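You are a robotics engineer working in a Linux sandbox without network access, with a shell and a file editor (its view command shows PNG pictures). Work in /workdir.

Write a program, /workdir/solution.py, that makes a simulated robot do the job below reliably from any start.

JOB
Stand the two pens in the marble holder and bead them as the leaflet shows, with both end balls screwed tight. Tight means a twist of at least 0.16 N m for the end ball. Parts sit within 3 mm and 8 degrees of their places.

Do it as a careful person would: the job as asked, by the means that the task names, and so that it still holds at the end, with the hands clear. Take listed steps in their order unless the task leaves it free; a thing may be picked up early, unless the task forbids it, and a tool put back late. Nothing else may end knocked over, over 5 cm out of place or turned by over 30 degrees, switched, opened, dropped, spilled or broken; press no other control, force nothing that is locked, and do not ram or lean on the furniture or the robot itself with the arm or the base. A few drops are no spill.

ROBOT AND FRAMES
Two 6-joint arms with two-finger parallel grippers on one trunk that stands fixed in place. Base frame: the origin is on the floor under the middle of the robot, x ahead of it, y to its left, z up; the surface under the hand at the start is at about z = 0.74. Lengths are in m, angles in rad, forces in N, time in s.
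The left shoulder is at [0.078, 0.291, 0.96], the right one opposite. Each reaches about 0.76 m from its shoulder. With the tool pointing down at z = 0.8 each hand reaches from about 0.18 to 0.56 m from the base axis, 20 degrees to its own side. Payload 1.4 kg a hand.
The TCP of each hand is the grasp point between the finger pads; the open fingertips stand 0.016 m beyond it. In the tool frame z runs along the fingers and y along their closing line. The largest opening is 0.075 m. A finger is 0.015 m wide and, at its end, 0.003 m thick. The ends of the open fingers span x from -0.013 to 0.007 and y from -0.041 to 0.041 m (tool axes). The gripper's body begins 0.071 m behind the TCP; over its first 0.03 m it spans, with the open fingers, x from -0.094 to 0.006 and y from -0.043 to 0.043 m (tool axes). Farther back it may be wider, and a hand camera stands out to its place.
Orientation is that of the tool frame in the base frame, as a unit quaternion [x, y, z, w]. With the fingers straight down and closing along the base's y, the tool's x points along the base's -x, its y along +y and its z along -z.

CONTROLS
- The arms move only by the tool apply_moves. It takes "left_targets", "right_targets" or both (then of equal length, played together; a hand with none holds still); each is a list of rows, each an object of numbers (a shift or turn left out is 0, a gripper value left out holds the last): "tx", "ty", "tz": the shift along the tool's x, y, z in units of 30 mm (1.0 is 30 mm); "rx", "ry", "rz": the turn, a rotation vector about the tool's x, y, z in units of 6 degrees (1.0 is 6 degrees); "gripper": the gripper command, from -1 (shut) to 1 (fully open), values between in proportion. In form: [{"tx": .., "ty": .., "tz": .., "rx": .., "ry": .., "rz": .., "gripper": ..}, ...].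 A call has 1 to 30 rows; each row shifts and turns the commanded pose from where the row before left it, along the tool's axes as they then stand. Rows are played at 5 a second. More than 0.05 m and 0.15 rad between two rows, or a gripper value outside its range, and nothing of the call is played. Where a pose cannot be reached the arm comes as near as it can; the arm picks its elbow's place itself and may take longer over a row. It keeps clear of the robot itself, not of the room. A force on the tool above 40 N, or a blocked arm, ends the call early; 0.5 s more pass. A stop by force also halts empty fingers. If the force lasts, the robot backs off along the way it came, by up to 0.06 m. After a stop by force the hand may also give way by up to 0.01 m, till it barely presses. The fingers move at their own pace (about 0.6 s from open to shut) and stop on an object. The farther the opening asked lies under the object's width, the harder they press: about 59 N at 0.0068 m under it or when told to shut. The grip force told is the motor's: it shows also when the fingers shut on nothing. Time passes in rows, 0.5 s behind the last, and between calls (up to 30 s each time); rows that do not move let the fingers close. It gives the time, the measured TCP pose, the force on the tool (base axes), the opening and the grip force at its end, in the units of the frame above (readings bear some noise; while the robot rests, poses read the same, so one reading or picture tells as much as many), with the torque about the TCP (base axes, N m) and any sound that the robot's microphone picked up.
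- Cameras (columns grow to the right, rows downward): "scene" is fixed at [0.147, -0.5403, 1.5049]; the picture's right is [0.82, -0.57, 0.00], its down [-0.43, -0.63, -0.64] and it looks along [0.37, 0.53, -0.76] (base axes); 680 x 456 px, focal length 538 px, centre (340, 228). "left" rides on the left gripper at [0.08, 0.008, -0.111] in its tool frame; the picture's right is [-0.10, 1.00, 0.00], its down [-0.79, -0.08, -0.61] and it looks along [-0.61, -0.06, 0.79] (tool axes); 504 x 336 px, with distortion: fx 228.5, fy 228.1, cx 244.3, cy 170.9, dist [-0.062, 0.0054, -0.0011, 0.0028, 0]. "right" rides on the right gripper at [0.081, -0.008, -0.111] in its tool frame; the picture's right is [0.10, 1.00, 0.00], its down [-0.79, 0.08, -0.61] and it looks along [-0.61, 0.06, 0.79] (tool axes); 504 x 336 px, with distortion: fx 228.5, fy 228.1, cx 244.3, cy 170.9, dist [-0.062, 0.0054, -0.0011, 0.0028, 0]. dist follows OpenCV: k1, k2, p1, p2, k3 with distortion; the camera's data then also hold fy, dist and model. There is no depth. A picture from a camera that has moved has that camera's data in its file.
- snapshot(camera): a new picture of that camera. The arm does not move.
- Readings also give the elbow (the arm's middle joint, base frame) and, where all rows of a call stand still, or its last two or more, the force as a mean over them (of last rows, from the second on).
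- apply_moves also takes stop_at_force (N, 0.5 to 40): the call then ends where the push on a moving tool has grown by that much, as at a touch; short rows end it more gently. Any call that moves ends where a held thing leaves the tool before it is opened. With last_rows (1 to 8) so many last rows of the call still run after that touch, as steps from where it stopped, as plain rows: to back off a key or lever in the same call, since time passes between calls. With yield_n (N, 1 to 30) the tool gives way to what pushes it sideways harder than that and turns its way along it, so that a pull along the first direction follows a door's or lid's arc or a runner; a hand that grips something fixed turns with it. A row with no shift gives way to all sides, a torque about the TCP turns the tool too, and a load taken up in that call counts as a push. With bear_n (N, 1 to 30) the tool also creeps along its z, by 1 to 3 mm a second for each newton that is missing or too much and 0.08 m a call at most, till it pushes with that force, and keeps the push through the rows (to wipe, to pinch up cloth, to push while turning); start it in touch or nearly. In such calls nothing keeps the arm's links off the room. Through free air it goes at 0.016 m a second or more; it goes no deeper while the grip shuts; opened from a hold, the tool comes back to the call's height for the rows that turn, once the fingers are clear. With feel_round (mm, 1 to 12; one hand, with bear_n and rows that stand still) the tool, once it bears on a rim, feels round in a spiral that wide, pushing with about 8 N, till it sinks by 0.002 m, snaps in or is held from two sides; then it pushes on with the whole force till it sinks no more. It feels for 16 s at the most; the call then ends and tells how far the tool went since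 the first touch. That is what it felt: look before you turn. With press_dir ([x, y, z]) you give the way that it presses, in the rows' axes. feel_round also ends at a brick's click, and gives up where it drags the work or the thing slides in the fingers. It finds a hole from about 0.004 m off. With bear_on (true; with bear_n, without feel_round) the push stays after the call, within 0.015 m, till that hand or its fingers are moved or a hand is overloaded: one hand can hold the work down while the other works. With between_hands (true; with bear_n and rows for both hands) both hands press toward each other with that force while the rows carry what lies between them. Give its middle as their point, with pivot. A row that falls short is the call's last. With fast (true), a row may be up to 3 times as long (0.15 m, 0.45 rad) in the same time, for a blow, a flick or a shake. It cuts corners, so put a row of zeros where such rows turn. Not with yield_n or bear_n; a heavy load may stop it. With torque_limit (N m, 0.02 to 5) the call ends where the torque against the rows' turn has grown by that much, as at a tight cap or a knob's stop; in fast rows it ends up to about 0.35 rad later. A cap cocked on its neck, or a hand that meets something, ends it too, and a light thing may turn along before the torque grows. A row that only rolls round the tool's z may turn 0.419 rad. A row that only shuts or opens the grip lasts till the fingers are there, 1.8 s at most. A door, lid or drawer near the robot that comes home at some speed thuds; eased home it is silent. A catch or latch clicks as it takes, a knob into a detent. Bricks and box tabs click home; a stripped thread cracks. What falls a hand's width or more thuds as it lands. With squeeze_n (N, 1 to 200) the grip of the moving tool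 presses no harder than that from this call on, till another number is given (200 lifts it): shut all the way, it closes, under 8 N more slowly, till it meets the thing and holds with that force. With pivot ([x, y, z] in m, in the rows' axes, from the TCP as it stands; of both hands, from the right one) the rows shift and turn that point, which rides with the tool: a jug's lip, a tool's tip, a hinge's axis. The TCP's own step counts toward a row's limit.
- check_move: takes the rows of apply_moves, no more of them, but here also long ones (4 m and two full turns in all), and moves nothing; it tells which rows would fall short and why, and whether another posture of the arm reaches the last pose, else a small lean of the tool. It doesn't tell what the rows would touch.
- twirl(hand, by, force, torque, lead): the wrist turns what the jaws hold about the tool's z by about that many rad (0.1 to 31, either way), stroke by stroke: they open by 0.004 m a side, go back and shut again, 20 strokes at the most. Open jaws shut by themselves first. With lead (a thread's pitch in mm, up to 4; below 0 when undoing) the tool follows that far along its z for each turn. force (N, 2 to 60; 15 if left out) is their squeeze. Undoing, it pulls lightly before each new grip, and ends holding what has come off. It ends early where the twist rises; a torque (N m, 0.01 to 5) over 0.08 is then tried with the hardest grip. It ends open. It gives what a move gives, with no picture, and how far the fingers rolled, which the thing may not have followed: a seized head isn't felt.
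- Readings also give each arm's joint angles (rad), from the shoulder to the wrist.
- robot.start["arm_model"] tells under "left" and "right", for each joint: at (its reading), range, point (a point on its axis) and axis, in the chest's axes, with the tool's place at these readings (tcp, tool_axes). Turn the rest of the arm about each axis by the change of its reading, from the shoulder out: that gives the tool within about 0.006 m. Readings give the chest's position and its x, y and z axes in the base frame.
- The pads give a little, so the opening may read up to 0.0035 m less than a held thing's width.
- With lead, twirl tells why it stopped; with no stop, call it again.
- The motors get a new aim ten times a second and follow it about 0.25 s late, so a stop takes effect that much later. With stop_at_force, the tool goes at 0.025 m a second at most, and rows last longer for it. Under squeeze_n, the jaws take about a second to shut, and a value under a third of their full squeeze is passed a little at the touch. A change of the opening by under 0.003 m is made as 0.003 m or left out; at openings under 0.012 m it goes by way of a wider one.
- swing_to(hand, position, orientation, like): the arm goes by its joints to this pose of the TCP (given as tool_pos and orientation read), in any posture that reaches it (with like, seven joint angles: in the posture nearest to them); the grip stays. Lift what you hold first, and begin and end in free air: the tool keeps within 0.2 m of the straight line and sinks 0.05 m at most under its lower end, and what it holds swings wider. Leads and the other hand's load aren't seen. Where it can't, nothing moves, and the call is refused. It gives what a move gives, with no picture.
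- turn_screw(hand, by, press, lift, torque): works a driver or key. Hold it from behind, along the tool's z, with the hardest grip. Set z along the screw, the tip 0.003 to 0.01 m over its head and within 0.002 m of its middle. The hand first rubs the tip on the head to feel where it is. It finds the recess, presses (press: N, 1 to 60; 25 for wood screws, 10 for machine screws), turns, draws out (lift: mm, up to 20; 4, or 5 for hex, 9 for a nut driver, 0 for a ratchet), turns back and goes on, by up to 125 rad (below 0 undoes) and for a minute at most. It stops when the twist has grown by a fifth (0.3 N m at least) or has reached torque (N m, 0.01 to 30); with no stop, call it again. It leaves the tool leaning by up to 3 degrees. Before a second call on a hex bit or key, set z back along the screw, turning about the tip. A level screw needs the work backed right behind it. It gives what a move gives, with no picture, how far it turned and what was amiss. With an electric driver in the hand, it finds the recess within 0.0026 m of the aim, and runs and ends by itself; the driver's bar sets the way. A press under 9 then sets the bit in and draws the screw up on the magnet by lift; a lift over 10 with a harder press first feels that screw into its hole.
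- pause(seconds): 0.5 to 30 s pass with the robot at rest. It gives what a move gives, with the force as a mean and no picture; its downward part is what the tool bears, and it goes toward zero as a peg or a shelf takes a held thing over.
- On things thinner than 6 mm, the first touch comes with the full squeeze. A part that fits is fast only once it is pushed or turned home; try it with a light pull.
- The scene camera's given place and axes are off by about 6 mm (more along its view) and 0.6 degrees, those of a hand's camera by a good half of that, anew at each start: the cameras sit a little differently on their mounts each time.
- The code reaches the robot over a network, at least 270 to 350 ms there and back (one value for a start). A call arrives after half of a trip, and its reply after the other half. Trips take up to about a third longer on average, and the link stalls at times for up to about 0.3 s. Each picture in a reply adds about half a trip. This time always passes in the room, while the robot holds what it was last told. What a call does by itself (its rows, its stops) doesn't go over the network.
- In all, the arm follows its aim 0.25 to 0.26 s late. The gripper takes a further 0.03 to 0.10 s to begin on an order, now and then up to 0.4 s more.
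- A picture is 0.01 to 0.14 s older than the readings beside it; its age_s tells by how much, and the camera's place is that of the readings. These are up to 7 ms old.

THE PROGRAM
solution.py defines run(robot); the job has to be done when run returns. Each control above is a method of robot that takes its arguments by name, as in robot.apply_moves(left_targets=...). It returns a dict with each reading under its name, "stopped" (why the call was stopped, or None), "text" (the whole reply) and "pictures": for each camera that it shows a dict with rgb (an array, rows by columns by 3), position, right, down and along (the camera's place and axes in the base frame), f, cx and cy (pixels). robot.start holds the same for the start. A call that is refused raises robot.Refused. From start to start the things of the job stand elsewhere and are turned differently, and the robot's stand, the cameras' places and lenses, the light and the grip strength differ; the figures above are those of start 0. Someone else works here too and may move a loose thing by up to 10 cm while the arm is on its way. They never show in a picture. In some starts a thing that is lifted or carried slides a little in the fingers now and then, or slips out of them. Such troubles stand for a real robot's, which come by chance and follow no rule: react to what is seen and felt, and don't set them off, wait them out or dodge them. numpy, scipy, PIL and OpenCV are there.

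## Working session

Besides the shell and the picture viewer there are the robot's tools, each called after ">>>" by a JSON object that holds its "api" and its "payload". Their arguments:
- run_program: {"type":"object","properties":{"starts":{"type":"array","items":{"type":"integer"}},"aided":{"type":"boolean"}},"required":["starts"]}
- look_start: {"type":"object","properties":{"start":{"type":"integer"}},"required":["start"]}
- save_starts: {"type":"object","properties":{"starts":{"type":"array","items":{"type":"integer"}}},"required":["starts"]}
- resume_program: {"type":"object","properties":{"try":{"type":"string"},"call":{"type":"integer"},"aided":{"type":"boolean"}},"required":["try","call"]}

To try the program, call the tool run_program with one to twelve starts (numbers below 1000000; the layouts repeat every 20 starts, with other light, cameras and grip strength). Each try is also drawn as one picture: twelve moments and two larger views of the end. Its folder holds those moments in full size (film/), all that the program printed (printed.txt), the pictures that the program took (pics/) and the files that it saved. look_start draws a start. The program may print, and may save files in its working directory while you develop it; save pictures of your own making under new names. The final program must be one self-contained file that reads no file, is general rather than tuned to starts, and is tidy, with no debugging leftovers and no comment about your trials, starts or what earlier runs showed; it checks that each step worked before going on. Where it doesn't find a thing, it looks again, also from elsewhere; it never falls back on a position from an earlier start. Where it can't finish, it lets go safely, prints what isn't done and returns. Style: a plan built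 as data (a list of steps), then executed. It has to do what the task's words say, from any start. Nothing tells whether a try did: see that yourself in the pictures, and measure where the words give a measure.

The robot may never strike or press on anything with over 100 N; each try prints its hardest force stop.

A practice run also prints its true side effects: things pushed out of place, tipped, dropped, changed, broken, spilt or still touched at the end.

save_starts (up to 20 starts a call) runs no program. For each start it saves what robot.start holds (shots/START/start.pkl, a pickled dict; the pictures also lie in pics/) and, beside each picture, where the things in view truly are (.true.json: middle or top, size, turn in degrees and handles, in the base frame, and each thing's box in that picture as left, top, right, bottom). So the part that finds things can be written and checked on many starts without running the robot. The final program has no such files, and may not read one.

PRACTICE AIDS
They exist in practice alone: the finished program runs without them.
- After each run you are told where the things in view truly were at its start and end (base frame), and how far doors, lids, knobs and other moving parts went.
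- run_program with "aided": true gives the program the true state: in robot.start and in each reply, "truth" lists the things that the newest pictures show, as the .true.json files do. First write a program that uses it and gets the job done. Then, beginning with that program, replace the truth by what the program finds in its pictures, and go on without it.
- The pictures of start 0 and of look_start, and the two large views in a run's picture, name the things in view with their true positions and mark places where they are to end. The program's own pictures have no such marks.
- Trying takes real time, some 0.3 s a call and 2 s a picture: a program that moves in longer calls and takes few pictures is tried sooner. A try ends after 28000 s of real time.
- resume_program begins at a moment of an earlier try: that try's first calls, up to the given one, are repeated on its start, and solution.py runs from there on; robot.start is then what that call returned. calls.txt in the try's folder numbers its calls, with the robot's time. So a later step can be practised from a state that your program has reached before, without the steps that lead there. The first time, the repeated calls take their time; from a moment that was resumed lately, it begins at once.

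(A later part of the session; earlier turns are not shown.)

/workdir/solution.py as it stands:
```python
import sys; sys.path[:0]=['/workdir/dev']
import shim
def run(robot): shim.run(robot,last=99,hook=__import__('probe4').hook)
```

```bash
cd /workdir; ls; wc -l src/*; cat dev/go.sh; cat dev/final.py; cat dev/ed.py
```

```text
dev
pics
runs
shots
solution.py
src
start0
tmp
      0 src/__pycache__
    493 src/p1_core.py
    183 src/p2a_view.py
    128 src/p2b_maps.py
     97 src/p3_calib.py
    602 src/p4_scene.py
    394 src/p5_plan.py
    234 src/p6_look.py
    457 src/p7_hands.py
    210 src/p8_job.py
   2798 total
#!/bin/bash
# builds the program; go.sh [arguments for shim.run]
cd /workdir/dev; python3 -c "import build; build.module()" || exit 1
cat > /workdir/solution.py <<F
import sys; sys.path[:0]=['/workdir/dev']
import shim
def run(robot): shim.run(robot,$1)
F
"builds the self-contained solution.py: the sources without their notes"
import ast,build
src=build.source(); lines=src.split('\n'); drop=set()
for node in ast.walk(ast.parse(src)):
    if isinstance(node,ast.Expr) and isinstance(node.value,ast.Call) and getattr(node.value.func,'id','')=='note': drop|=set(range(node.lineno-1,node.end_lineno))
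    if isinstance(node,ast.FunctionDef) and node.name=='note': drop|=set(range(node.lineno-3,node.end_lineno))
out='\n'.join(l for i,l in enumerate(lines) if i not in drop)
tree=ast.parse(out); assert 'note(' not in out.replace('note_mount(','')
# names that are set or imported but never used
used={n.id for n in ast.walk(tree) if isinstance(n,ast.Name) and isinstance(n.ctx,ast.Load)}|{n.attr for n in ast.walk(tree) if isinstance(n,ast.Attribute) and isinstance(n.ctx,ast.Load)}
for n in ast.walk(tree):
    if isinstance(n,(ast.FunctionDef,ast.ClassDef)) and n.name not in used and not n.name.startswith('__') and n.name!='run': print('unused def',n.name)
    if isinstance(n,ast.alias) and (n.asname or n.name) not in used: print('unused import',n.name)
    if isinstance(n,ast.Attribute) and isinstance(n.ctx,ast.Store) and n.attr not in used: print('unused attr',n.attr)
    if isinstance(n,ast.FunctionDef):
        loads={m.id for m in ast.walk(n) if isinstance(m,ast.Name) and isinstance(m.ctx,ast.Load)}
        for m in ast.walk(n):
            name=m.id if isinstance(m,ast.Name) and isinstance(m.ctx,ast.Store) else m.arg if isinstance(m,ast.arg) else None
            if name and name not in loads and not name.startswith('_') and name!='self': print('unused in',n.name,name)
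for n in tree.body:
    for m in ast.walk(n) if isinstance(n,ast.Assign) else ():
        if isinstance(m,ast.Name) and isinstance(m.ctx,ast.Store) and m.id not in used and m.id!='_': print('unused const',m.id)
import builtins
stored={n.id for n in ast.walk(tree) if isinstance(n,ast.Name) and isinstance(n.ctx,ast.Store)}|{n.arg for n in ast.walk(tree) if isinstance(n,ast.arg)}|{n.name for n in ast.walk(tree) if isinstance(n,(ast.FunctionDef,ast.ClassDef,ast.ExceptHandler))}|{n.asname or n.name for n in ast.walk(tree) if isinstance(n,ast.alias)}
print('undefined',{n.id for n in ast.walk(tree) if isinstance(n,ast.Name)}-stored-set(dir(builtins)))
print('lines',out.count('\n'),'long',[i+1 for i,l in enumerate(out.split('\n')) if len(l)>120])
open('/workdir/solution.py','w').write(out)
import sys
def sub(f,a,b,n=1):
    p='/workdir/src/'+[x for x in __import__('os').listdir('/workdir/src') if x.startswith(f)][0]; s=open(p).read()
    assert s.count(a)>=1,(f,a[:60]); assert n==0 or s.count(a)==n,(f,s.count(a),a[:60]); open(p,'w').write(s.replace(a,b))
def between(f,a,b,new):
    "replace from the start of a up to the start of b (b=None: to the end)"
    p='/workdir/src/'+[x for x in __import__('os').listdir('/workdir/src') if x.startswith(f)][0]; s=open(p).read()
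    assert s.count(a)==1,(f,s.count(a),a); i=s.index(a); j=len(s) if b is None else s.index(b,i+1); open(p,'w').write(s[:i]+new+s[j:])wc: src/__pycache__: Is a directory
```

```bash
cd /workdir; cat src/p6_look.py
```

```text
# ----------------------------------------------------------------------------------------------
# Looking
# ----------------------------------------------------------------------------------------------


class Observer:
    """Takes pictures, and keeps the calibration and the scene up to date with them."""

    def __init__(self, robot):
        self.motion = Motion(robot)
        self.arms = self.motion.arms
        self.calibration = Calibration(self.arms)
        self.scene = Scene(self.calibration)
        self.planner = Planner(self.motion, self.scene)
        self.last_seen = HANDY

    def obstacles(self, *but):
        return self.scene.obstacles(*but) if self.scene.table else [UNKNOWN_TABLE]

    def route(self, arm, q):
        """A path to a posture that, if it can, also stays out of where a moved thing may be."""
        path = self.motion.route(arm, q, self.obstacles(), self.scene.keep_out) if self.scene.keep_out else None
        return self.motion.route(arm, q, self.obstacles()) if path is None else path

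    def go(self, arm, q, pace=FAST):
        path = self.route(arm, q)
        if path is None:
            raise Trouble(f"the {arm.name} arm has no clear way")
        self.motion.follow(arm, path, pace)

    def park(self, arm):
        q = posture(arm, *PARKED)
        if np.abs(q - arm.q).max() > 0.08:
            self.go(arm, q)

    def park_both(self):
        """Park the upper hand first. If the other one is in its way, park that one first."""
        upper, lower = sorted(self.arms, key=lambda arm: -arm.pose()[0][2])
        with suppress(Trouble):
            self.park(upper)
        self.park(lower)
        self.park(upper)

    def open_wide(self, arm):
        if arm.width < FULLY_OPEN - 0.005 and not len(arm.load):
            self.motion.grip(arm, FULLY_OPEN)

    def snap(self, arm):
        picture = self.motion.call("snapshot", camera=arm.name)["pictures"][arm.name]
        arm.note_mount(picture)
        self.calibration.views.append(View(arm, self.motion.other(arm), picture))
        return self.calibration.views[-1]

    def look(self, arm, *but):
        """Take a picture and refine the calibration with the lying beads that it shows."""
        view = self.snap(arm)
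        for bead in self.scene.beads:
            if bead not in but:
                self.scene.sight(view, bead, 0.004)
        self.calibration.adjust()
        return view

    def look_at(self, target, distance, elevation=1.0, earlier=(), *but):
        """A picture of a place from above, from another side than the earlier pictures."""
        ways = [unit(view.eye - target) for view in earlier]
        for arm, q in self.planner.outlooks(target, distance, elevation, ways, self.scene.screens(*but)):
            self.park(self.motion.other(arm))
            path = self.route(arm, q)
            if path is not None:
                with suppress(FallsShort):
                    self.motion.follow(arm, path, FAST)
                self.open_wide(arm)
                return self.look(arm, *but)
        raise Trouble("no camera can be brought to look there")

    def survey(self):
        """Look over the table with both cameras, calibrate the arms and find what is there."""
        self.park_both()
        views = []
        for arm in self.arms:
            own = []
            for pose in SURVEY:
                self.go(arm, posture(arm, *pose))
                own.append(self.snap(arm))
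            self.park(arm)
            views += own
        self.make_sense_of(views)

    def make_sense_of(self, views):
        scene, calibration = self.scene, self.calibration
        for arm in self.arms:
            own = [view for view in views if view.arm is arm]
            arm.error[:] = 0
            arm.error[LENS_SHIFT] = arm.expected_error[LENS_SHIFT] = fit_mount(own)
            for view in own:
                view.place()
            arm.table_tone += table_tone(own)
        scene.pens, calibration.marks = {}, []
        calibration.bootstrap(views)
        for _ in range(2):
            scene.beads, calibration.marks = [], []
            scene.find_holder(views)
            scene.find_furnishing(views)
            for name in PEN_TONES:
                if name not in scene.pens:
                    scene.find_pen(name, views)
            scene.find_beads(views, [name for name, kind in KINDS.items() for _ in range(kind.wanted)])
            miss = calibration.adjust(4)
        for bead in sorted(scene.beads, key=lambda bead: -len(bead.mark.sightings)):
            if bead in scene.beads:
                scene.drop_doubles(bead)
        note("survey", miss, len(scene.beads), [len(bead.mark.sightings) for bead in scene.beads])
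        if miss > 1.5 or len(scene.beads) < 8:
            scene.table = None
            raise Trouble("the pictures of the table do not agree")

    def tidy_up(self):
        for view in self.calibration.views:
            view.forget()

    def look_round(self, target, distance, count, *but):
        views = []
        for _ in range(count):
            views.append(self.look_at(target, distance, 1.0, views, *but))
        return views

    def search(self, near, find):
        """Look round a place, then over the whole table, till find(views, area) has a result to give."""
        everywhere = np.stack(grid([0.3, 0.5], [-0.28, -0.06, 0.16, 0.34], [TABLE]), -1)
        for place in [near] + sorted(everywhere, key=lambda place: norm(place - near)):
            self.tidy_up()
            try:
                views = self.look_round(np.r_[place[:2], TABLE], 0.3, 3)
            except Trouble:
                continue
            found = find(views, place[:2] + np.array([[-0.17], [0.17]]))
            if found:
                return found
        raise Trouble("it is nowhere to be seen")

    def check_holder(self):
        """Look where the holder is, keeping clear of wherever it may be. Tells if it has been moved."""
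        scene, old = self.scene, self.scene.holder
        tall = any(pen.hole for pen in scene.pens.values())
        scene.keep_out = [Box(old.middle, (0.12, 0.09, 0.14 if tall else 0.02), old.axes, 0.02)
                          if old else UNKNOWN_TABLE]
        try:
            pose = scene.track_holder(self.look_at(old.middle + HOLDER_HALF[2] * UP, 0.26), 0.39) if old else None
            if pose is None:
                self.search(old.middle if old else HANDY, scene.find_holder)
            else:
                scene.set_holder(pose)
        finally:
            scene.keep_out = []
        return not old or np.abs(scene.holder.distance(old.corners())).max() > 0.005

    def confirm(self, pen, camera):
        """Whether a pen is seen standing with its newest part, by this camera or else from elsewhere."""
        views = [self.snap(camera)]
        while True:
            screens = self.scene.screens(pen)
            shares = pen_tints(views[-1], pen, screens)
            bare = bool(pen.beads) and pen.beads[-1] != "end ball" and bare_rod_fit(views[-1], pen, screens) > 0.28
            note("confirm", views[-1].arm.name, shares, bare)
            if shares[-1] > 0.6 and np.nanmean(shares) > 0.6 and not bare:
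                return True
            if len(views) == 4:
                return False
            if len(views) == 1:
                self.check_holder()
            views.append(self.look_at(pen.at(pen.stack_top()), 0.2, 0.4, views, pen))

    def locate_pen(self, name):
        """Look closely at a lying pen, and search for it if it is not where it was."""
        scene = self.scene
        near = scene.pens[name].at(-0.02) if name in scene.pens else self.last_seen
        for _ in range(3):
            if name in scene.pens:
                near = scene.pens[name].at(-0.02)
                views = self.look_round(near, 0.22, 2)
                if scene.find_pen(name, views, near[:2] + np.array([[-0.08], [0.08]]), scene.pens.pop(name).axis):
                    return scene.pens[name]
            self.search(near, lambda views, area: scene.find_pen(name, views, area))
        raise Trouble(f"the {name} pen cannot be made out")

    def examine(self, bead):
        """Look closely at a lying bead for its place and its axis. False if it is not there."""
        scene, views, fit = self.scene, [], None
        bead.mark = scene.new_mark(bead.middle)
        for elevation in (1.15, 0.7, 1.3, 0.9):
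            views.append(self.look_at(bead.middle, 0.18, elevation, views, bead))
            if scene.sight(views[-1], bead, 0.008):
                self.calibration.adjust()
            if len(views) - len(bead.mark.sightings) > 1:
                break
            fit = scene.fit_axis(bead, views) if len(bead.mark.sightings) > 1 else None
            if fit and fit[2] > 0.02:
                break
        if not fit:
            return False
        bead.mark.sightings.clear()
        bead.mark, bead.axis = scene.new_mark(fit[0]), fit[1]
        for view in views:
            scene.sight(view, bead, 0.002)
        scene.drop_doubles(bead)
        self.calibration.adjust()
        note("examined", bead.name, bead.middle, bead.axis, fit[2], len(views))
        return True

    def locate_bead(self, name, wanted_at):
        """The lying bead of this kind nearest to a place, closely looked at. It is searched for if need be."""
        scene = self.scene
        bead = min((bead for bead in scene.beads if bead.name == name),
                   key=lambda bead: norm(bead.middle - wanted_at), default=None)
        if bead:
            if self.examine(bead):
                return bead
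            scene.beads.remove(bead)
            self.last_seen = bead.middle
        return self.search_bead(name)

    def search_bead(self, name):
        """Search for a bead of this kind that is not among the known ones."""
        scene = self.scene
        scene.decoys = []
        for _ in range(4):
            bead, = self.search(self.last_seen, lambda views, area: scene.find_beads(views, [name], area))
            if self.examine(bead):
                return bead
            scene.beads.remove(bead)
            scene.decoys += bead.boxes()
        raise Trouble(f"the {name} cannot be made out")
```

```bash
cd /workdir; cat src/p7_hands.py
```

```text
# ----------------------------------------------------------------------------------------------
# Handling
# ----------------------------------------------------------------------------------------------

GENTLE, FULL = 25, 200
GAP, TEST_SHIFT, TEST_PULL, OVER_BALL = 0.008, 0.005, 0.02, 0.028
TIGHT = 0.18

# Where to aim, one try after the other, beside the place that the pictures give: ahead and to the side.
NUDGES = [(0, 0), (0, 0), (1, 0), (-1, 0), (0, 1), (0, -1), (0, 0), (1.5, 0), (-1.5, 0)]


class Hands(Observer):
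    """The skills: picking up, putting down, standing a pen, threading and screwing."""

    def __init__(self, robot):
        super().__init__(robot)
        self.held = self.grasp = self.origin = None

    def hold(self, thing, grasp):
        """Note what a hand holds now, as balls in its tool frame."""
        self.held, self.grasp = thing, grasp
        if isinstance(thing, Pen):
            along = np.linspace(PEN_TIP + 0.004, ROD_END, 14)[:, None] - PEN_GRIP
            grasp.arm.load = np.c_[grasp.spot + along * thing.axis @ grasp.axes, [0.006] * len(along)]
        else:
            grasp.arm.load = np.r_[grasp.spot, thing.kind.foot][None]

    def held_pose(self):
        """Where the gripped spot is now, and the axis of the held thing."""
        tcp, axes = self.grasp.arm.pose()
        return tcp + axes @ self.grasp.spot, axes @ self.grasp.axes.T @ self.held.axis

    def release(self):
        self.last_seen = self.held_pose()[0]
        self.motion.grip(self.grasp.arm, self.grasp.opening)
        self.held, self.grasp.arm.load = None, np.zeros((0, 4))

    def still_held(self):
        width = 2 * ROD_RADIUS if isinstance(self.held, Pen) else self.held.kind.width
        return max(width - 0.006, 0.0012) < self.grasp.arm.width < width + 0.002

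    def check_grip(self):
        """Raise if the thing is not between the fingers, or has slipped out."""
        if not self.still_held():
            name, arm = self.held.name, self.grasp.arm
            note("width", arm.width * 1e3)
            self.release()
            raise Trouble(f"the {arm.name} hand does not hold the {name}")

    def lift(self, arm, height):
        point = arm.pose()[0]
        self.motion.slide(arm, point + min(0.015, height) * way_up(point), touch=25)
        self.motion.slide(arm, point + height * way_up(point), pace=STEADY)

    def withdraw(self, arm):
        """Free a hand from close quarters: back along its fingers if they lie flat and are empty, else up."""
        loaded = len(arm.load) > 0
        if not loaded and arm.squeeze > 5:
            self.motion.grip(arm, min(arm.width + 0.014, FULLY_OPEN))
        if arm.clearance(arm.q, arm.width, self.obstacles()) < 0.015:
            point, axes = arm.pose()
            way = -axes[:, 2] if axes[2, 2] > -0.55 and not loaded else way_up(point)
            steps = point + np.arange(0.01, 0.065, 0.01)[:, None] * way
            reachable = np.cumprod(arm.joints_for(steps, axes)[1] > 0.02).sum()
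            if reachable:
                self.motion.slide(arm, steps[reachable - 1], touch=20)

    def descend(self, arm, point, axes, touch, pace=SLOW, within=np.inf):
        """Go down to a pose, or till something is touched. Gives how far above it the tool ends.

        The joints' friction holds it back and can feign a touch, so within a height it goes on as long
        as it gains ground.
        """
        short = (arm.pose()[0] - point)[2]
        while True:
            self.motion.slide(arm, point, axes, pace, touch)
            before, short = short, (arm.pose()[0] - point)[2]
            if not 0.002 < short < min(before - 0.001, within):
                return short

    def reach_for(self, grasp, point, sighted):
        """Bring the open hand round a spot of a lying thing. sighted(view) gives the spot anew, or None."""
        arm, motion, up = grasp.arm, self.motion, way_up(point)
        self.park(motion.other(arm))
        motion.grip(arm, grasp.opening)
        self.go(arm, arm.joints_for(grasp.tool_at(point) + HOVER * up, grasp.axes)[0])
        for height in (HOVER, NEAR):
            motion.slide(arm, grasp.tool_at(point) + height * up, grasp.axes, touch=20)
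            found = sighted(self.snap(arm))
            point = point if found is None else found
        motion.settle(arm, grasp.tool_at(point) + NEAR * up, 0.001)
        if self.descend(arm, grasp.tool_at(point), grasp.axes, 12) > 0.003:
            raise Trouble("the fingers met something on the way down")
        motion.settle(arm, grasp.tool_at(point), 0.0008)
        tcp, axes = arm.pose()
        self.origin = axes, point
        return replace(grasp, axes=axes, spot=(point - tcp) @ axes * [1, 0, 1])

    def pick_bead(self, bead, grasp):
        def sighted(view):
            if not self.scene.outline_in_sight(view, bead):
                return None
            if not self.scene.sight(view, bead, 0.005):
                raise Trouble(f"the {bead.name} is no longer where it was")
            self.calibration.adjust()
            ray = view.axes @ bead.mark.sightings[-1][1]
            return view.eye + ray * dot(ray, bead.middle - view.eye)

        grasp = self.reach_for(grasp, bead.middle, sighted)
        for squeeze in (GENTLE, FULL):
            self.motion.grip(grasp.arm, 0, squeeze)
        self.scene.beads.remove(bead)
        self.hold(bead, grasp)
        self.lift(grasp.arm, HOVER)
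        self.check_grip()
        note("picked", bead.name, grasp.arm.name, grasp.spot * 1e3, grasp.arm.width * 1e3)

    def pick_pen(self, pen, grasp):
        views = []

        def sighted(view):
            views.append(view)
            fit = self.scene.fit_pen(pen, views, 0.001)
            note("pen fit", fit)
            if fit < 0.2 and view.shows(pen.middle, self.scene.screens()):
                raise Trouble(f"the {pen.name} pen is no longer where it was")
            return pen.at(PEN_GRIP)

        grasp = self.reach_for(grasp, pen.at(PEN_GRIP), sighted)
        self.motion.grip(grasp.arm, 0, FULL)
        del self.scene.pens[pen.name]
        self.hold(pen, grasp)
        self.lift(grasp.arm, HOVER)
        self.check_grip()
        note("picked", pen.name, grasp.arm.name, grasp.spot * 1e3, grasp.arm.width * 1e3)

    def put_down(self, axes, place):
        """Set the held thing down, with the gripped spot at about this place."""
        arm, thing = self.grasp.arm, self.held
        point = place - axes @ self.grasp.spot
        self.park(self.motion.other(arm))
        self.go(arm, arm.joints_for(point + HOVER * way_up(place), axes)[0], STEADY)
        self.check_grip()
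        self.motion.slide(arm, point + 0.008 * way_up(place), axes)
        self.descend(arm, point - 0.002 * UP, axes, 7, CREEP)
        middle, axis = self.held_pose()
        self.release()
        self.lift(arm, HOVER)
        if isinstance(thing, Pen):
            self.scene.pens[thing.name] = Pen(thing.name, middle - PEN_GRIP * axis, axis)
        else:
            self.scene.add_bead(thing.name, middle)

    def shift_holder(self, shift):
        """Grip the holder across its width and draw it over the table to a new pose."""
        scene, arm = self.scene, shift.grasp.arm

        def sighted(view):
            pose = scene.track_holder(view)
            return None if pose is None else np.r_[pose[:2], scene.holder.middle[2]]

        grasp = self.reach_for(shift.grasp, scene.holder.middle, sighted)
        self.motion.grip(arm, 0, FULL)
        if abs(arm.width - 2 * HOLDER_HALF[1]) > 0.005:
            raise Trouble(f"the {arm.name} hand missed the holder")
        axes = turn((shift.pose - scene.holder_pose())[2] * UP) @ grasp.axes
        scene.set_holder(shift.pose)
        self.motion.slide(arm, scene.holder.middle - axes @ grasp.spot + 0.002 * UP, axes, CREEP)
        self.motion.grip(arm, FULLY_OPEN)
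        self.lift(arm, HOVER)

    def line_up(self, axes, point, cameras, offset, tolerance):
        """Where the tool has to be to have the held thing over its target, starting from a guess.

        offset(view) tells how far across the view the target lies from the thing, or gives None.
        """
        arm = self.grasp.arm
        for _ in range(3):
            self.motion.slide(arm, point, axes)
            self.motion.settle(arm, point, 0.0012)
            tcp, views = arm.pose()[0], [self.snap(camera) for camera in cameras]
            seen = [(sideways(view, self.held_pose()[0]), offset(view)) for view in views]
            seen = [(side, shift + dot(side, tcp - point)) for side, shift in seen if shift is not None]
            if not seen:
                raise Trouble("the target is not where it was")
            sides, shifts = map(np.array, zip(*seen))
            point = point + np.linalg.solve(sides.T @ sides + 0.02 * np.eye(3), sides.T @ shifts)
            note("line up", (point - tcp) * 1e3)
            if norm((point - tcp)[:2]) < tolerance:
                break
        return point

    def tries(self, axes, point, cameras, offset, step):
        """Line the held thing up anew for each try, and give where to aim and how hard to touch."""
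        ways = np.array([np.cross(axes[:, 1], UP), axes[:, 1] * [1, 1, 0]])
        for number, nudge in enumerate(NUDGES):
            point = self.line_up(axes, point, cameras, offset, step)
            yield point + step * (nudge @ ways), 7 + 0.7 * number

    def take_positions(self, target, axes, posts):
        """Bring the held thing high over its target and post the other hand. Gives the cameras to use."""
        arm, other = self.grasp.arm, self.motion.other(self.grasp.arm)
        self.park(other)
        self.go(arm, arm.joints_for(target - axes @ self.grasp.spot, axes)[0], STEADY)
        self.check_grip()
        for post in posts:
            path = self.route(other, post)
            if path is not None:
                with suppress(FallsShort):
                    self.motion.follow(other, path, FAST)
                self.open_wide(other)
                return [arm, other]
        note("NO POST")
        return [arm]

    def bring_pen_over(self, side):
        """Hold the pen upright over a hole, whichever way it has turned in the fingers."""
        arm, hole = self.grasp.arm, self.scene.hole(side)
        for _ in range(3):
            attitudes = upright_attitudes(self.grasp.axes, self.held.axis)
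            load, arm.load = arm.load, arm.load[:0]
            costs = self.planner.insertion_costs(arm, side, attitudes, self.grasp.spot)
            arm.load = load
            axes, posts = self.planner.watched(self.grasp, attitudes, costs, hole + (PEN_HANG + GAP) * UP,
                                              hole + 0.03 * UP, pen_rating)
            watch = self.take_positions(hole + (PEN_HANG + 0.03) * UP, axes, posts)
            axis, fit = fit_held_pen(self.snap(watch[-1]), self.held.name, *self.held_pose(), arm.pose()[1][:, 1])
            note("held pen", axis, fit)
            if fit < 0.2:
                raise Trouble(f"the {self.held.name} pen cannot be made out in the hand")
            self.hold(replace(self.held, axis=axis), replace(self.grasp, axes=arm.pose()[1]))
            if axis[2] > np.cos(0.05):
                return axes, watch
        raise Trouble(f"the {self.held.name} pen keeps turning in the fingers")

    def insert_pen(self, side):
        """Stand the held pen in a hole. Gives an arm whose camera has it in sight."""
        axes, watch = self.bring_pen_over(side)
        scene, pen, grasp, arm, length = self.scene, self.held, self.grasp, self.grasp.arm, PEN_HANG

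        def offset(view):
            spot, axis = self.held_pose()
            shift, fit = fit_lean(view, Pen(pen.name, spot - PEN_GRIP * axis, axis), PEN_TIP, [], 0.012)
            pose = scene.track_holder(view)
            note("pen", view.arm.name, shift * 1e3, fit)
            if pose is None or fit < 0.2:
                return None
            hole = np.r_[pose[:2], 0] + side * HOLE_OFFSET * level(pose[2])
            return dot(hole - spot + length * axis, sideways(view, spot)) - shift

        guess = scene.hole(side) + GAP * UP + length * pen.axis - axes @ grasp.spot
        for point, touch in self.tries(axes, guess, watch[1:], offset, 0.003):
            self.motion.settle(arm, point, 0.001)
            short = self.descend(arm, point - (GAP + HOLE_DEPTH) * pen.axis, axes, touch + 3, within=HOLE_DEPTH - 0.004)
            note("inserted", short * 1e3, arm.force)
            if short < 0.015 or not self.still_held():
                break
            self.lift(arm, point[2] - arm.pose()[0][2])
        else:
            raise Trouble(f"the {pen.name} pen does not go into its hole")
        self.release()
        scene.pens[pen.name] = Pen(pen.name, pen.middle, pen.axis, side)
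        scene.set_holder(scene.holder_pose())
        self.motion.slide(arm, arm.pose()[0] - 0.035 * axes[:, 2])
        return watch[-1]

    def rod_lean(self, view, pen, along=ROD_END):
        """How far across a view a point of a pen's rod lies from where it should, and the fit."""
        screens = self.scene.screens(pen) + [Box(self.held_pose()[0], (0, 0, 0), radius=0.8 * self.held.kind.foot)]
        shift, fit = fit_lean(view, pen, along, screens, 0.009)
        note("rod", view.arm.name, shift * 1e3, fit, pen_tints(view, pen, screens))
        return shift, 0 if (pen_tints(view, pen, screens) < 0.4).all() else fit

    def rod_offset(self, view, pen, along=ROD_END):
        """How far across a view a point of a pen's rod lies from the held bead, or None."""
        middle = fit_bead(view, self.held.name, *self.held_pose(), 0.004, self.grasp.arm)
        shift, fit = self.rod_lean(view, pen, along)
        if middle is None or fit < 0.2:
            return None
        return dot(pen.at(along) - middle, sideways(view, middle)) + shift

    def bring_bead_over(self, pen):
        """Hold the bead over a pen's rod. If that is not plainly where it was, look for the holder first."""
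        grasp, name = self.grasp, self.held.name
        attitudes = upright_attitudes(grasp.axes, self.held.axis)
        for looked in (False, True):
            costs = self.planner.threading_costs(grasp.arm, pen, name, attitudes, grasp.spot)
            above = pen.at(ROD_END) + (KINDS[name].foot + GAP) * UP
            axes, posts = self.planner.watched(grasp, attitudes, costs, above, above - 0.025 * UP, bead_rating)
            watch = self.take_positions(above + 0.02 * UP, axes, posts)
            leans = (self.rod_lean(self.snap(camera), pen) for camera in watch)
            if looked or all(abs(shift) < 0.0055 and fit > 0.3 for shift, fit in leans):
                return axes, above, watch
            note("DOUBT")
            self.check_holder()

    def slip_on(self, pen):
        """Lower the held bead or end ball onto a pen's rod. Gives an arm whose camera has it in sight."""
        name, grasp, arm = self.held.name, self.grasp, self.grasp.arm
        axes, above, watch = self.bring_bead_over(pen)
        has_caught = self.ball_has_caught if name == "end ball" else self.bead_has_caught
        for point, touch in self.tries(axes, above - axes @ grasp.spot, watch,
                                       lambda view: self.rod_offset(view, pen), 0.0015):
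            self.motion.settle(arm, point - 0.005 * UP)
            note("before", (arm.pose()[0] - point) * 1e3, np.cross(axes[:, 1], UP))
            depth = pen.lowering(name) + 0.003 * (name == "end ball")
            short = self.descend(arm, point - (GAP + depth) * UP, axes, touch, within=depth - 0.004)
            note("lowered", short * 1e3, arm.force, (arm.pose()[0] - point) * 1e3)
            if not self.still_held() or has_caught(pen, watch):
                break
        else:
            raise Trouble(f"the {name} does not go onto the rod")
        self.release()
        pen.beads.append(name)
        self.lift(arm, max(above[2] + 0.02 - arm.pose()[0][2], 0.03))
        return watch[-1]

    def bead_has_caught(self, pen, cameras):
        """Move the lowered bead a little aside. If it is on the rod, the pen leans along with it."""
        arm, spot = self.grasp.arm, self.held_pose()[0]
        tcp, axes = arm.pose()
        along = spot[2] - STANDING
        if along - self.held.kind.foot > ROD_END - 0.007:
            return False
        note("unmoved", *[np.float64(self.rod_offset(view, pen, along)) * 1e3 for view in map(self.snap, cameras)])
        self.motion.settle(arm, tcp + np.copysign(TEST_SHIFT, dot(pen.middle - spot, axes[:, 1])) * axes[:, 1], 0.001)
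        offsets = [self.rod_offset(view, pen, along) for view in map(self.snap, cameras)]
        note("moved", *[np.float64(offset) * 1e3 for offset in offsets], (arm.pose()[0] - tcp) @ axes * 1e3, arm.force)
        self.motion.settle(arm, tcp, 0.001)
        return offsets[0] is not None and abs(offsets[0]) < TEST_SHIFT / 2

    def ball_has_caught(self, pen, cameras):
        """Pull lightly at the held end ball. If it has caught on the thread, the pen comes up with it."""
        arm = self.grasp.arm
        low, axes = arm.pose()
        self.motion.slide(arm, low + TEST_PULL * UP)
        raised = replace(pen, middle=pen.middle + (arm.pose()[0] - low)[2] * UP)
        screens = self.scene.screens(pen) + [Box(self.held_pose()[0], (0, 0, 0), radius=0.008)]
        lead = 0
        for view in map(self.snap, cameras):
            lead += np.nansum(pen_tints(view, raised, screens) - pen_tints(view, pen, screens))
            note("pull", view.arm.name, pen_tints(view, raised, screens), pen_tints(view, pen, screens))
        if lead > 0:
            self.descend(arm, low, axes, 7)
        return lead > 0

    def sight_ball(self, ball, arm):
        """Tie the calibration to an end ball on its pen, as this arm's camera sees it now."""
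        view = self.snap(arm)
        found = fit_bead(view, ball.name, ball.middle, UP, 0.006)
        if found is not None:
            ball.mark.sightings.append((view, view.ray_to(found), 0.2))
            self.calibration.adjust()
        return found is not None

    def hover(self, plan, middle, heading):
        axes = attitude(heading, plan.pitch)
        with suppress(FallsShort):
            self.go(plan.turner, plan.turner.joints_for(middle - axes @ BALL_SPOT + OVER_BALL * UP, axes)[0])

    def survey_ball(self, pen, plan, place):
        """Look at a pen's end ball from along the stroke, ending above the stroke's beginning."""
        ball, seen = Bead("end ball", self.scene.new_mark(place)), 0
        for heading in plan.headings[[-1, len(plan.headings) // 2, 0]]:
            self.hover(plan, ball.middle, heading)
            seen += self.sight_ball(ball, plan.turner)
        if seen < 2:
            raise Trouble(f"the {pen.name} pen's end ball is not where it was")
        note("ball at", ball.middle * 1e3, (ball.middle - place) * 1e3)
        return ball

    def hold_barrel(self, pen, plan, ball):
        grasp, arm, motion = plan.hold, plan.hold.arm, self.motion
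        along = barrel_grip(np.arccos(-grasp.axes[2, 2]))
        leaning = replace(pen, axis=unit(ball.middle - self.scene.hole(pen.hole)))
        leaning.middle = ball.middle - pen.seats()[-1] * leaning.axis
        point = grasp.tool_at(leaning.at(along))
        motion.grip(arm, grasp.opening)
        self.go(arm, arm.joints_for(point - 0.045 * grasp.axes[:, 2], grasp.axes)[0])
        motion.slide(arm, point - 0.02 * grasp.axes[:, 2], grasp.axes)
        view = self.snap(arm)
        shift, fit = fit_lean(view, leaning, along, [self.scene.holder], 0.006)
        note("barrel", shift * 1e3, fit)
        if fit < 0.2:
            raise Trouble(f"the {pen.name} pen is not where it was")
        point = point + shift * sideways(view, pen.middle)
        motion.slide(arm, point, grasp.axes, touch=12)
        motion.settle(arm, point)
        motion.grip(arm, 0, FULL)
        note("holding", arm.width * 1e3, arm.force)
        if abs(arm.width - 2 * BARREL_RADIUS) > 0.0025:
            raise Trouble(f"the {arm.name} hand missed the {pen.name} pen's barrel")

    @staticmethod
    def arc(plan, middle, heading):
        """Joints, and their slack, that swing the turning hand round the ball's axis to a heading."""
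        arm, centre = plan.turner, plan.headings.mean()
        now = centre + heading_of(arm.pose()[1][:, 1] @ turn((centre + np.pi / 2) * UP))
        axes = attitude(np.linspace(now, heading, int(abs(heading - now) / 0.08) + 2), plan.pitch)
        return arm.joints_for(middle - axes @ BALL_SPOT, axes)

    def stroke(self, plan, middle, end, pace, twist=None):
        """Swing the turning hand to one end of the stroke. Tells if a twist stopped it."""
        path = self.arc(plan, middle, plan.headings[end])[0]
        return self.motion.follow(plan.turner, path[1:], pace, start=path[0], torque_limit=twist)

    def trim_stroke(self, plan, middle):
        """Shorten the stroke till the arm can make it beside the other one, with a little to spare."""
        self.hover(plan, middle, plan.headings.mean())
        for end, spare in ((0, 0.06), (-1, -0.06)):
            while not all(slack.min() > 0.01 and self.motion.can_follow(plan.turner, path) for path, slack in (
                    self.arc(plan, middle + rise * UP, plan.headings[end] + spare) for rise in (-0.004, OVER_BALL))):
                plan.headings = np.delete(plan.headings, end)
                note("trimmed", end, len(plan.headings))
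                if len(plan.headings) < 5:
                    raise Trouble(f"the {plan.turner.name} hand has no room to turn")

    def screw_down(self, pen, plan):
        """Hold a pen's barrel and turn its end ball, stroke by stroke, till it is tight."""
        arm, motion = plan.turner, self.motion
        self.park(plan.hold.arm)
        ball = self.survey_ball(pen, plan, pen.at(pen.seats()[-1]))
        self.park(arm)
        self.hold_barrel(pen, plan, ball)
        motion.grip(arm, BALL_OPENING)
        self.trim_stroke(plan, ball.middle)
        top = self.survey_ball(pen, plan, ball.middle).middle
        axes = attitude(plan.headings[0], plan.pitch)
        if self.descend(arm, top - axes @ BALL_SPOT, axes, 12) > 0.005:
            raise Trouble("the fingers met something on the way down")
        stops, seat, enough = 0, pen.seats()[-1], max(pen.turns, THREAD_TURNS) + 2
        while stops < 3:
            middle = top - (seat - pen.seats()[-1]) * UP
            motion.slide(arm, middle - axes @ BALL_SPOT, axes)
            motion.settle(arm, middle - arm.pose()[1] @ BALL_SPOT, 0.0008)
            motion.grip(arm, 0, FULL)
            if abs(arm.width - KINDS["end ball"].width + 0.001) > 0.003:
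                raise Trouble(f"the {arm.name} hand missed the {pen.name} pen's end ball")
            begun = arm.pose()[1]
            stopped = self.stroke(plan, middle, -1, STEADY, TIGHT)
            turned = norm(turn_vector(arm.pose()[1] @ begun.T))
            stops = stops + 1 if stopped and turned < 0.5 else 0
            pen.turns += turned / (2 * np.pi)
            note("stroke", pen.turns, int(stopped), arm.width * 1e3, arm.squeeze, arm.force, arm.torque[2], plan.hold.arm.width * 1e3)
            motion.grip(arm, BALL_OPENING)
            if pen.turns > enough:
                raise Trouble(f"the {pen.name} pen's end ball does not get tight")
            self.stroke(plan, middle, 0, FAST)
        if pen.turns < THREAD_TURNS - 1:
            raise Trouble(f"the {pen.name} pen's end ball sticks before it is home")
        self.lift(arm, 0.03)
        self.withdraw(plan.hold.arm)
        with suppress(Trouble):
            self.park_both()
```

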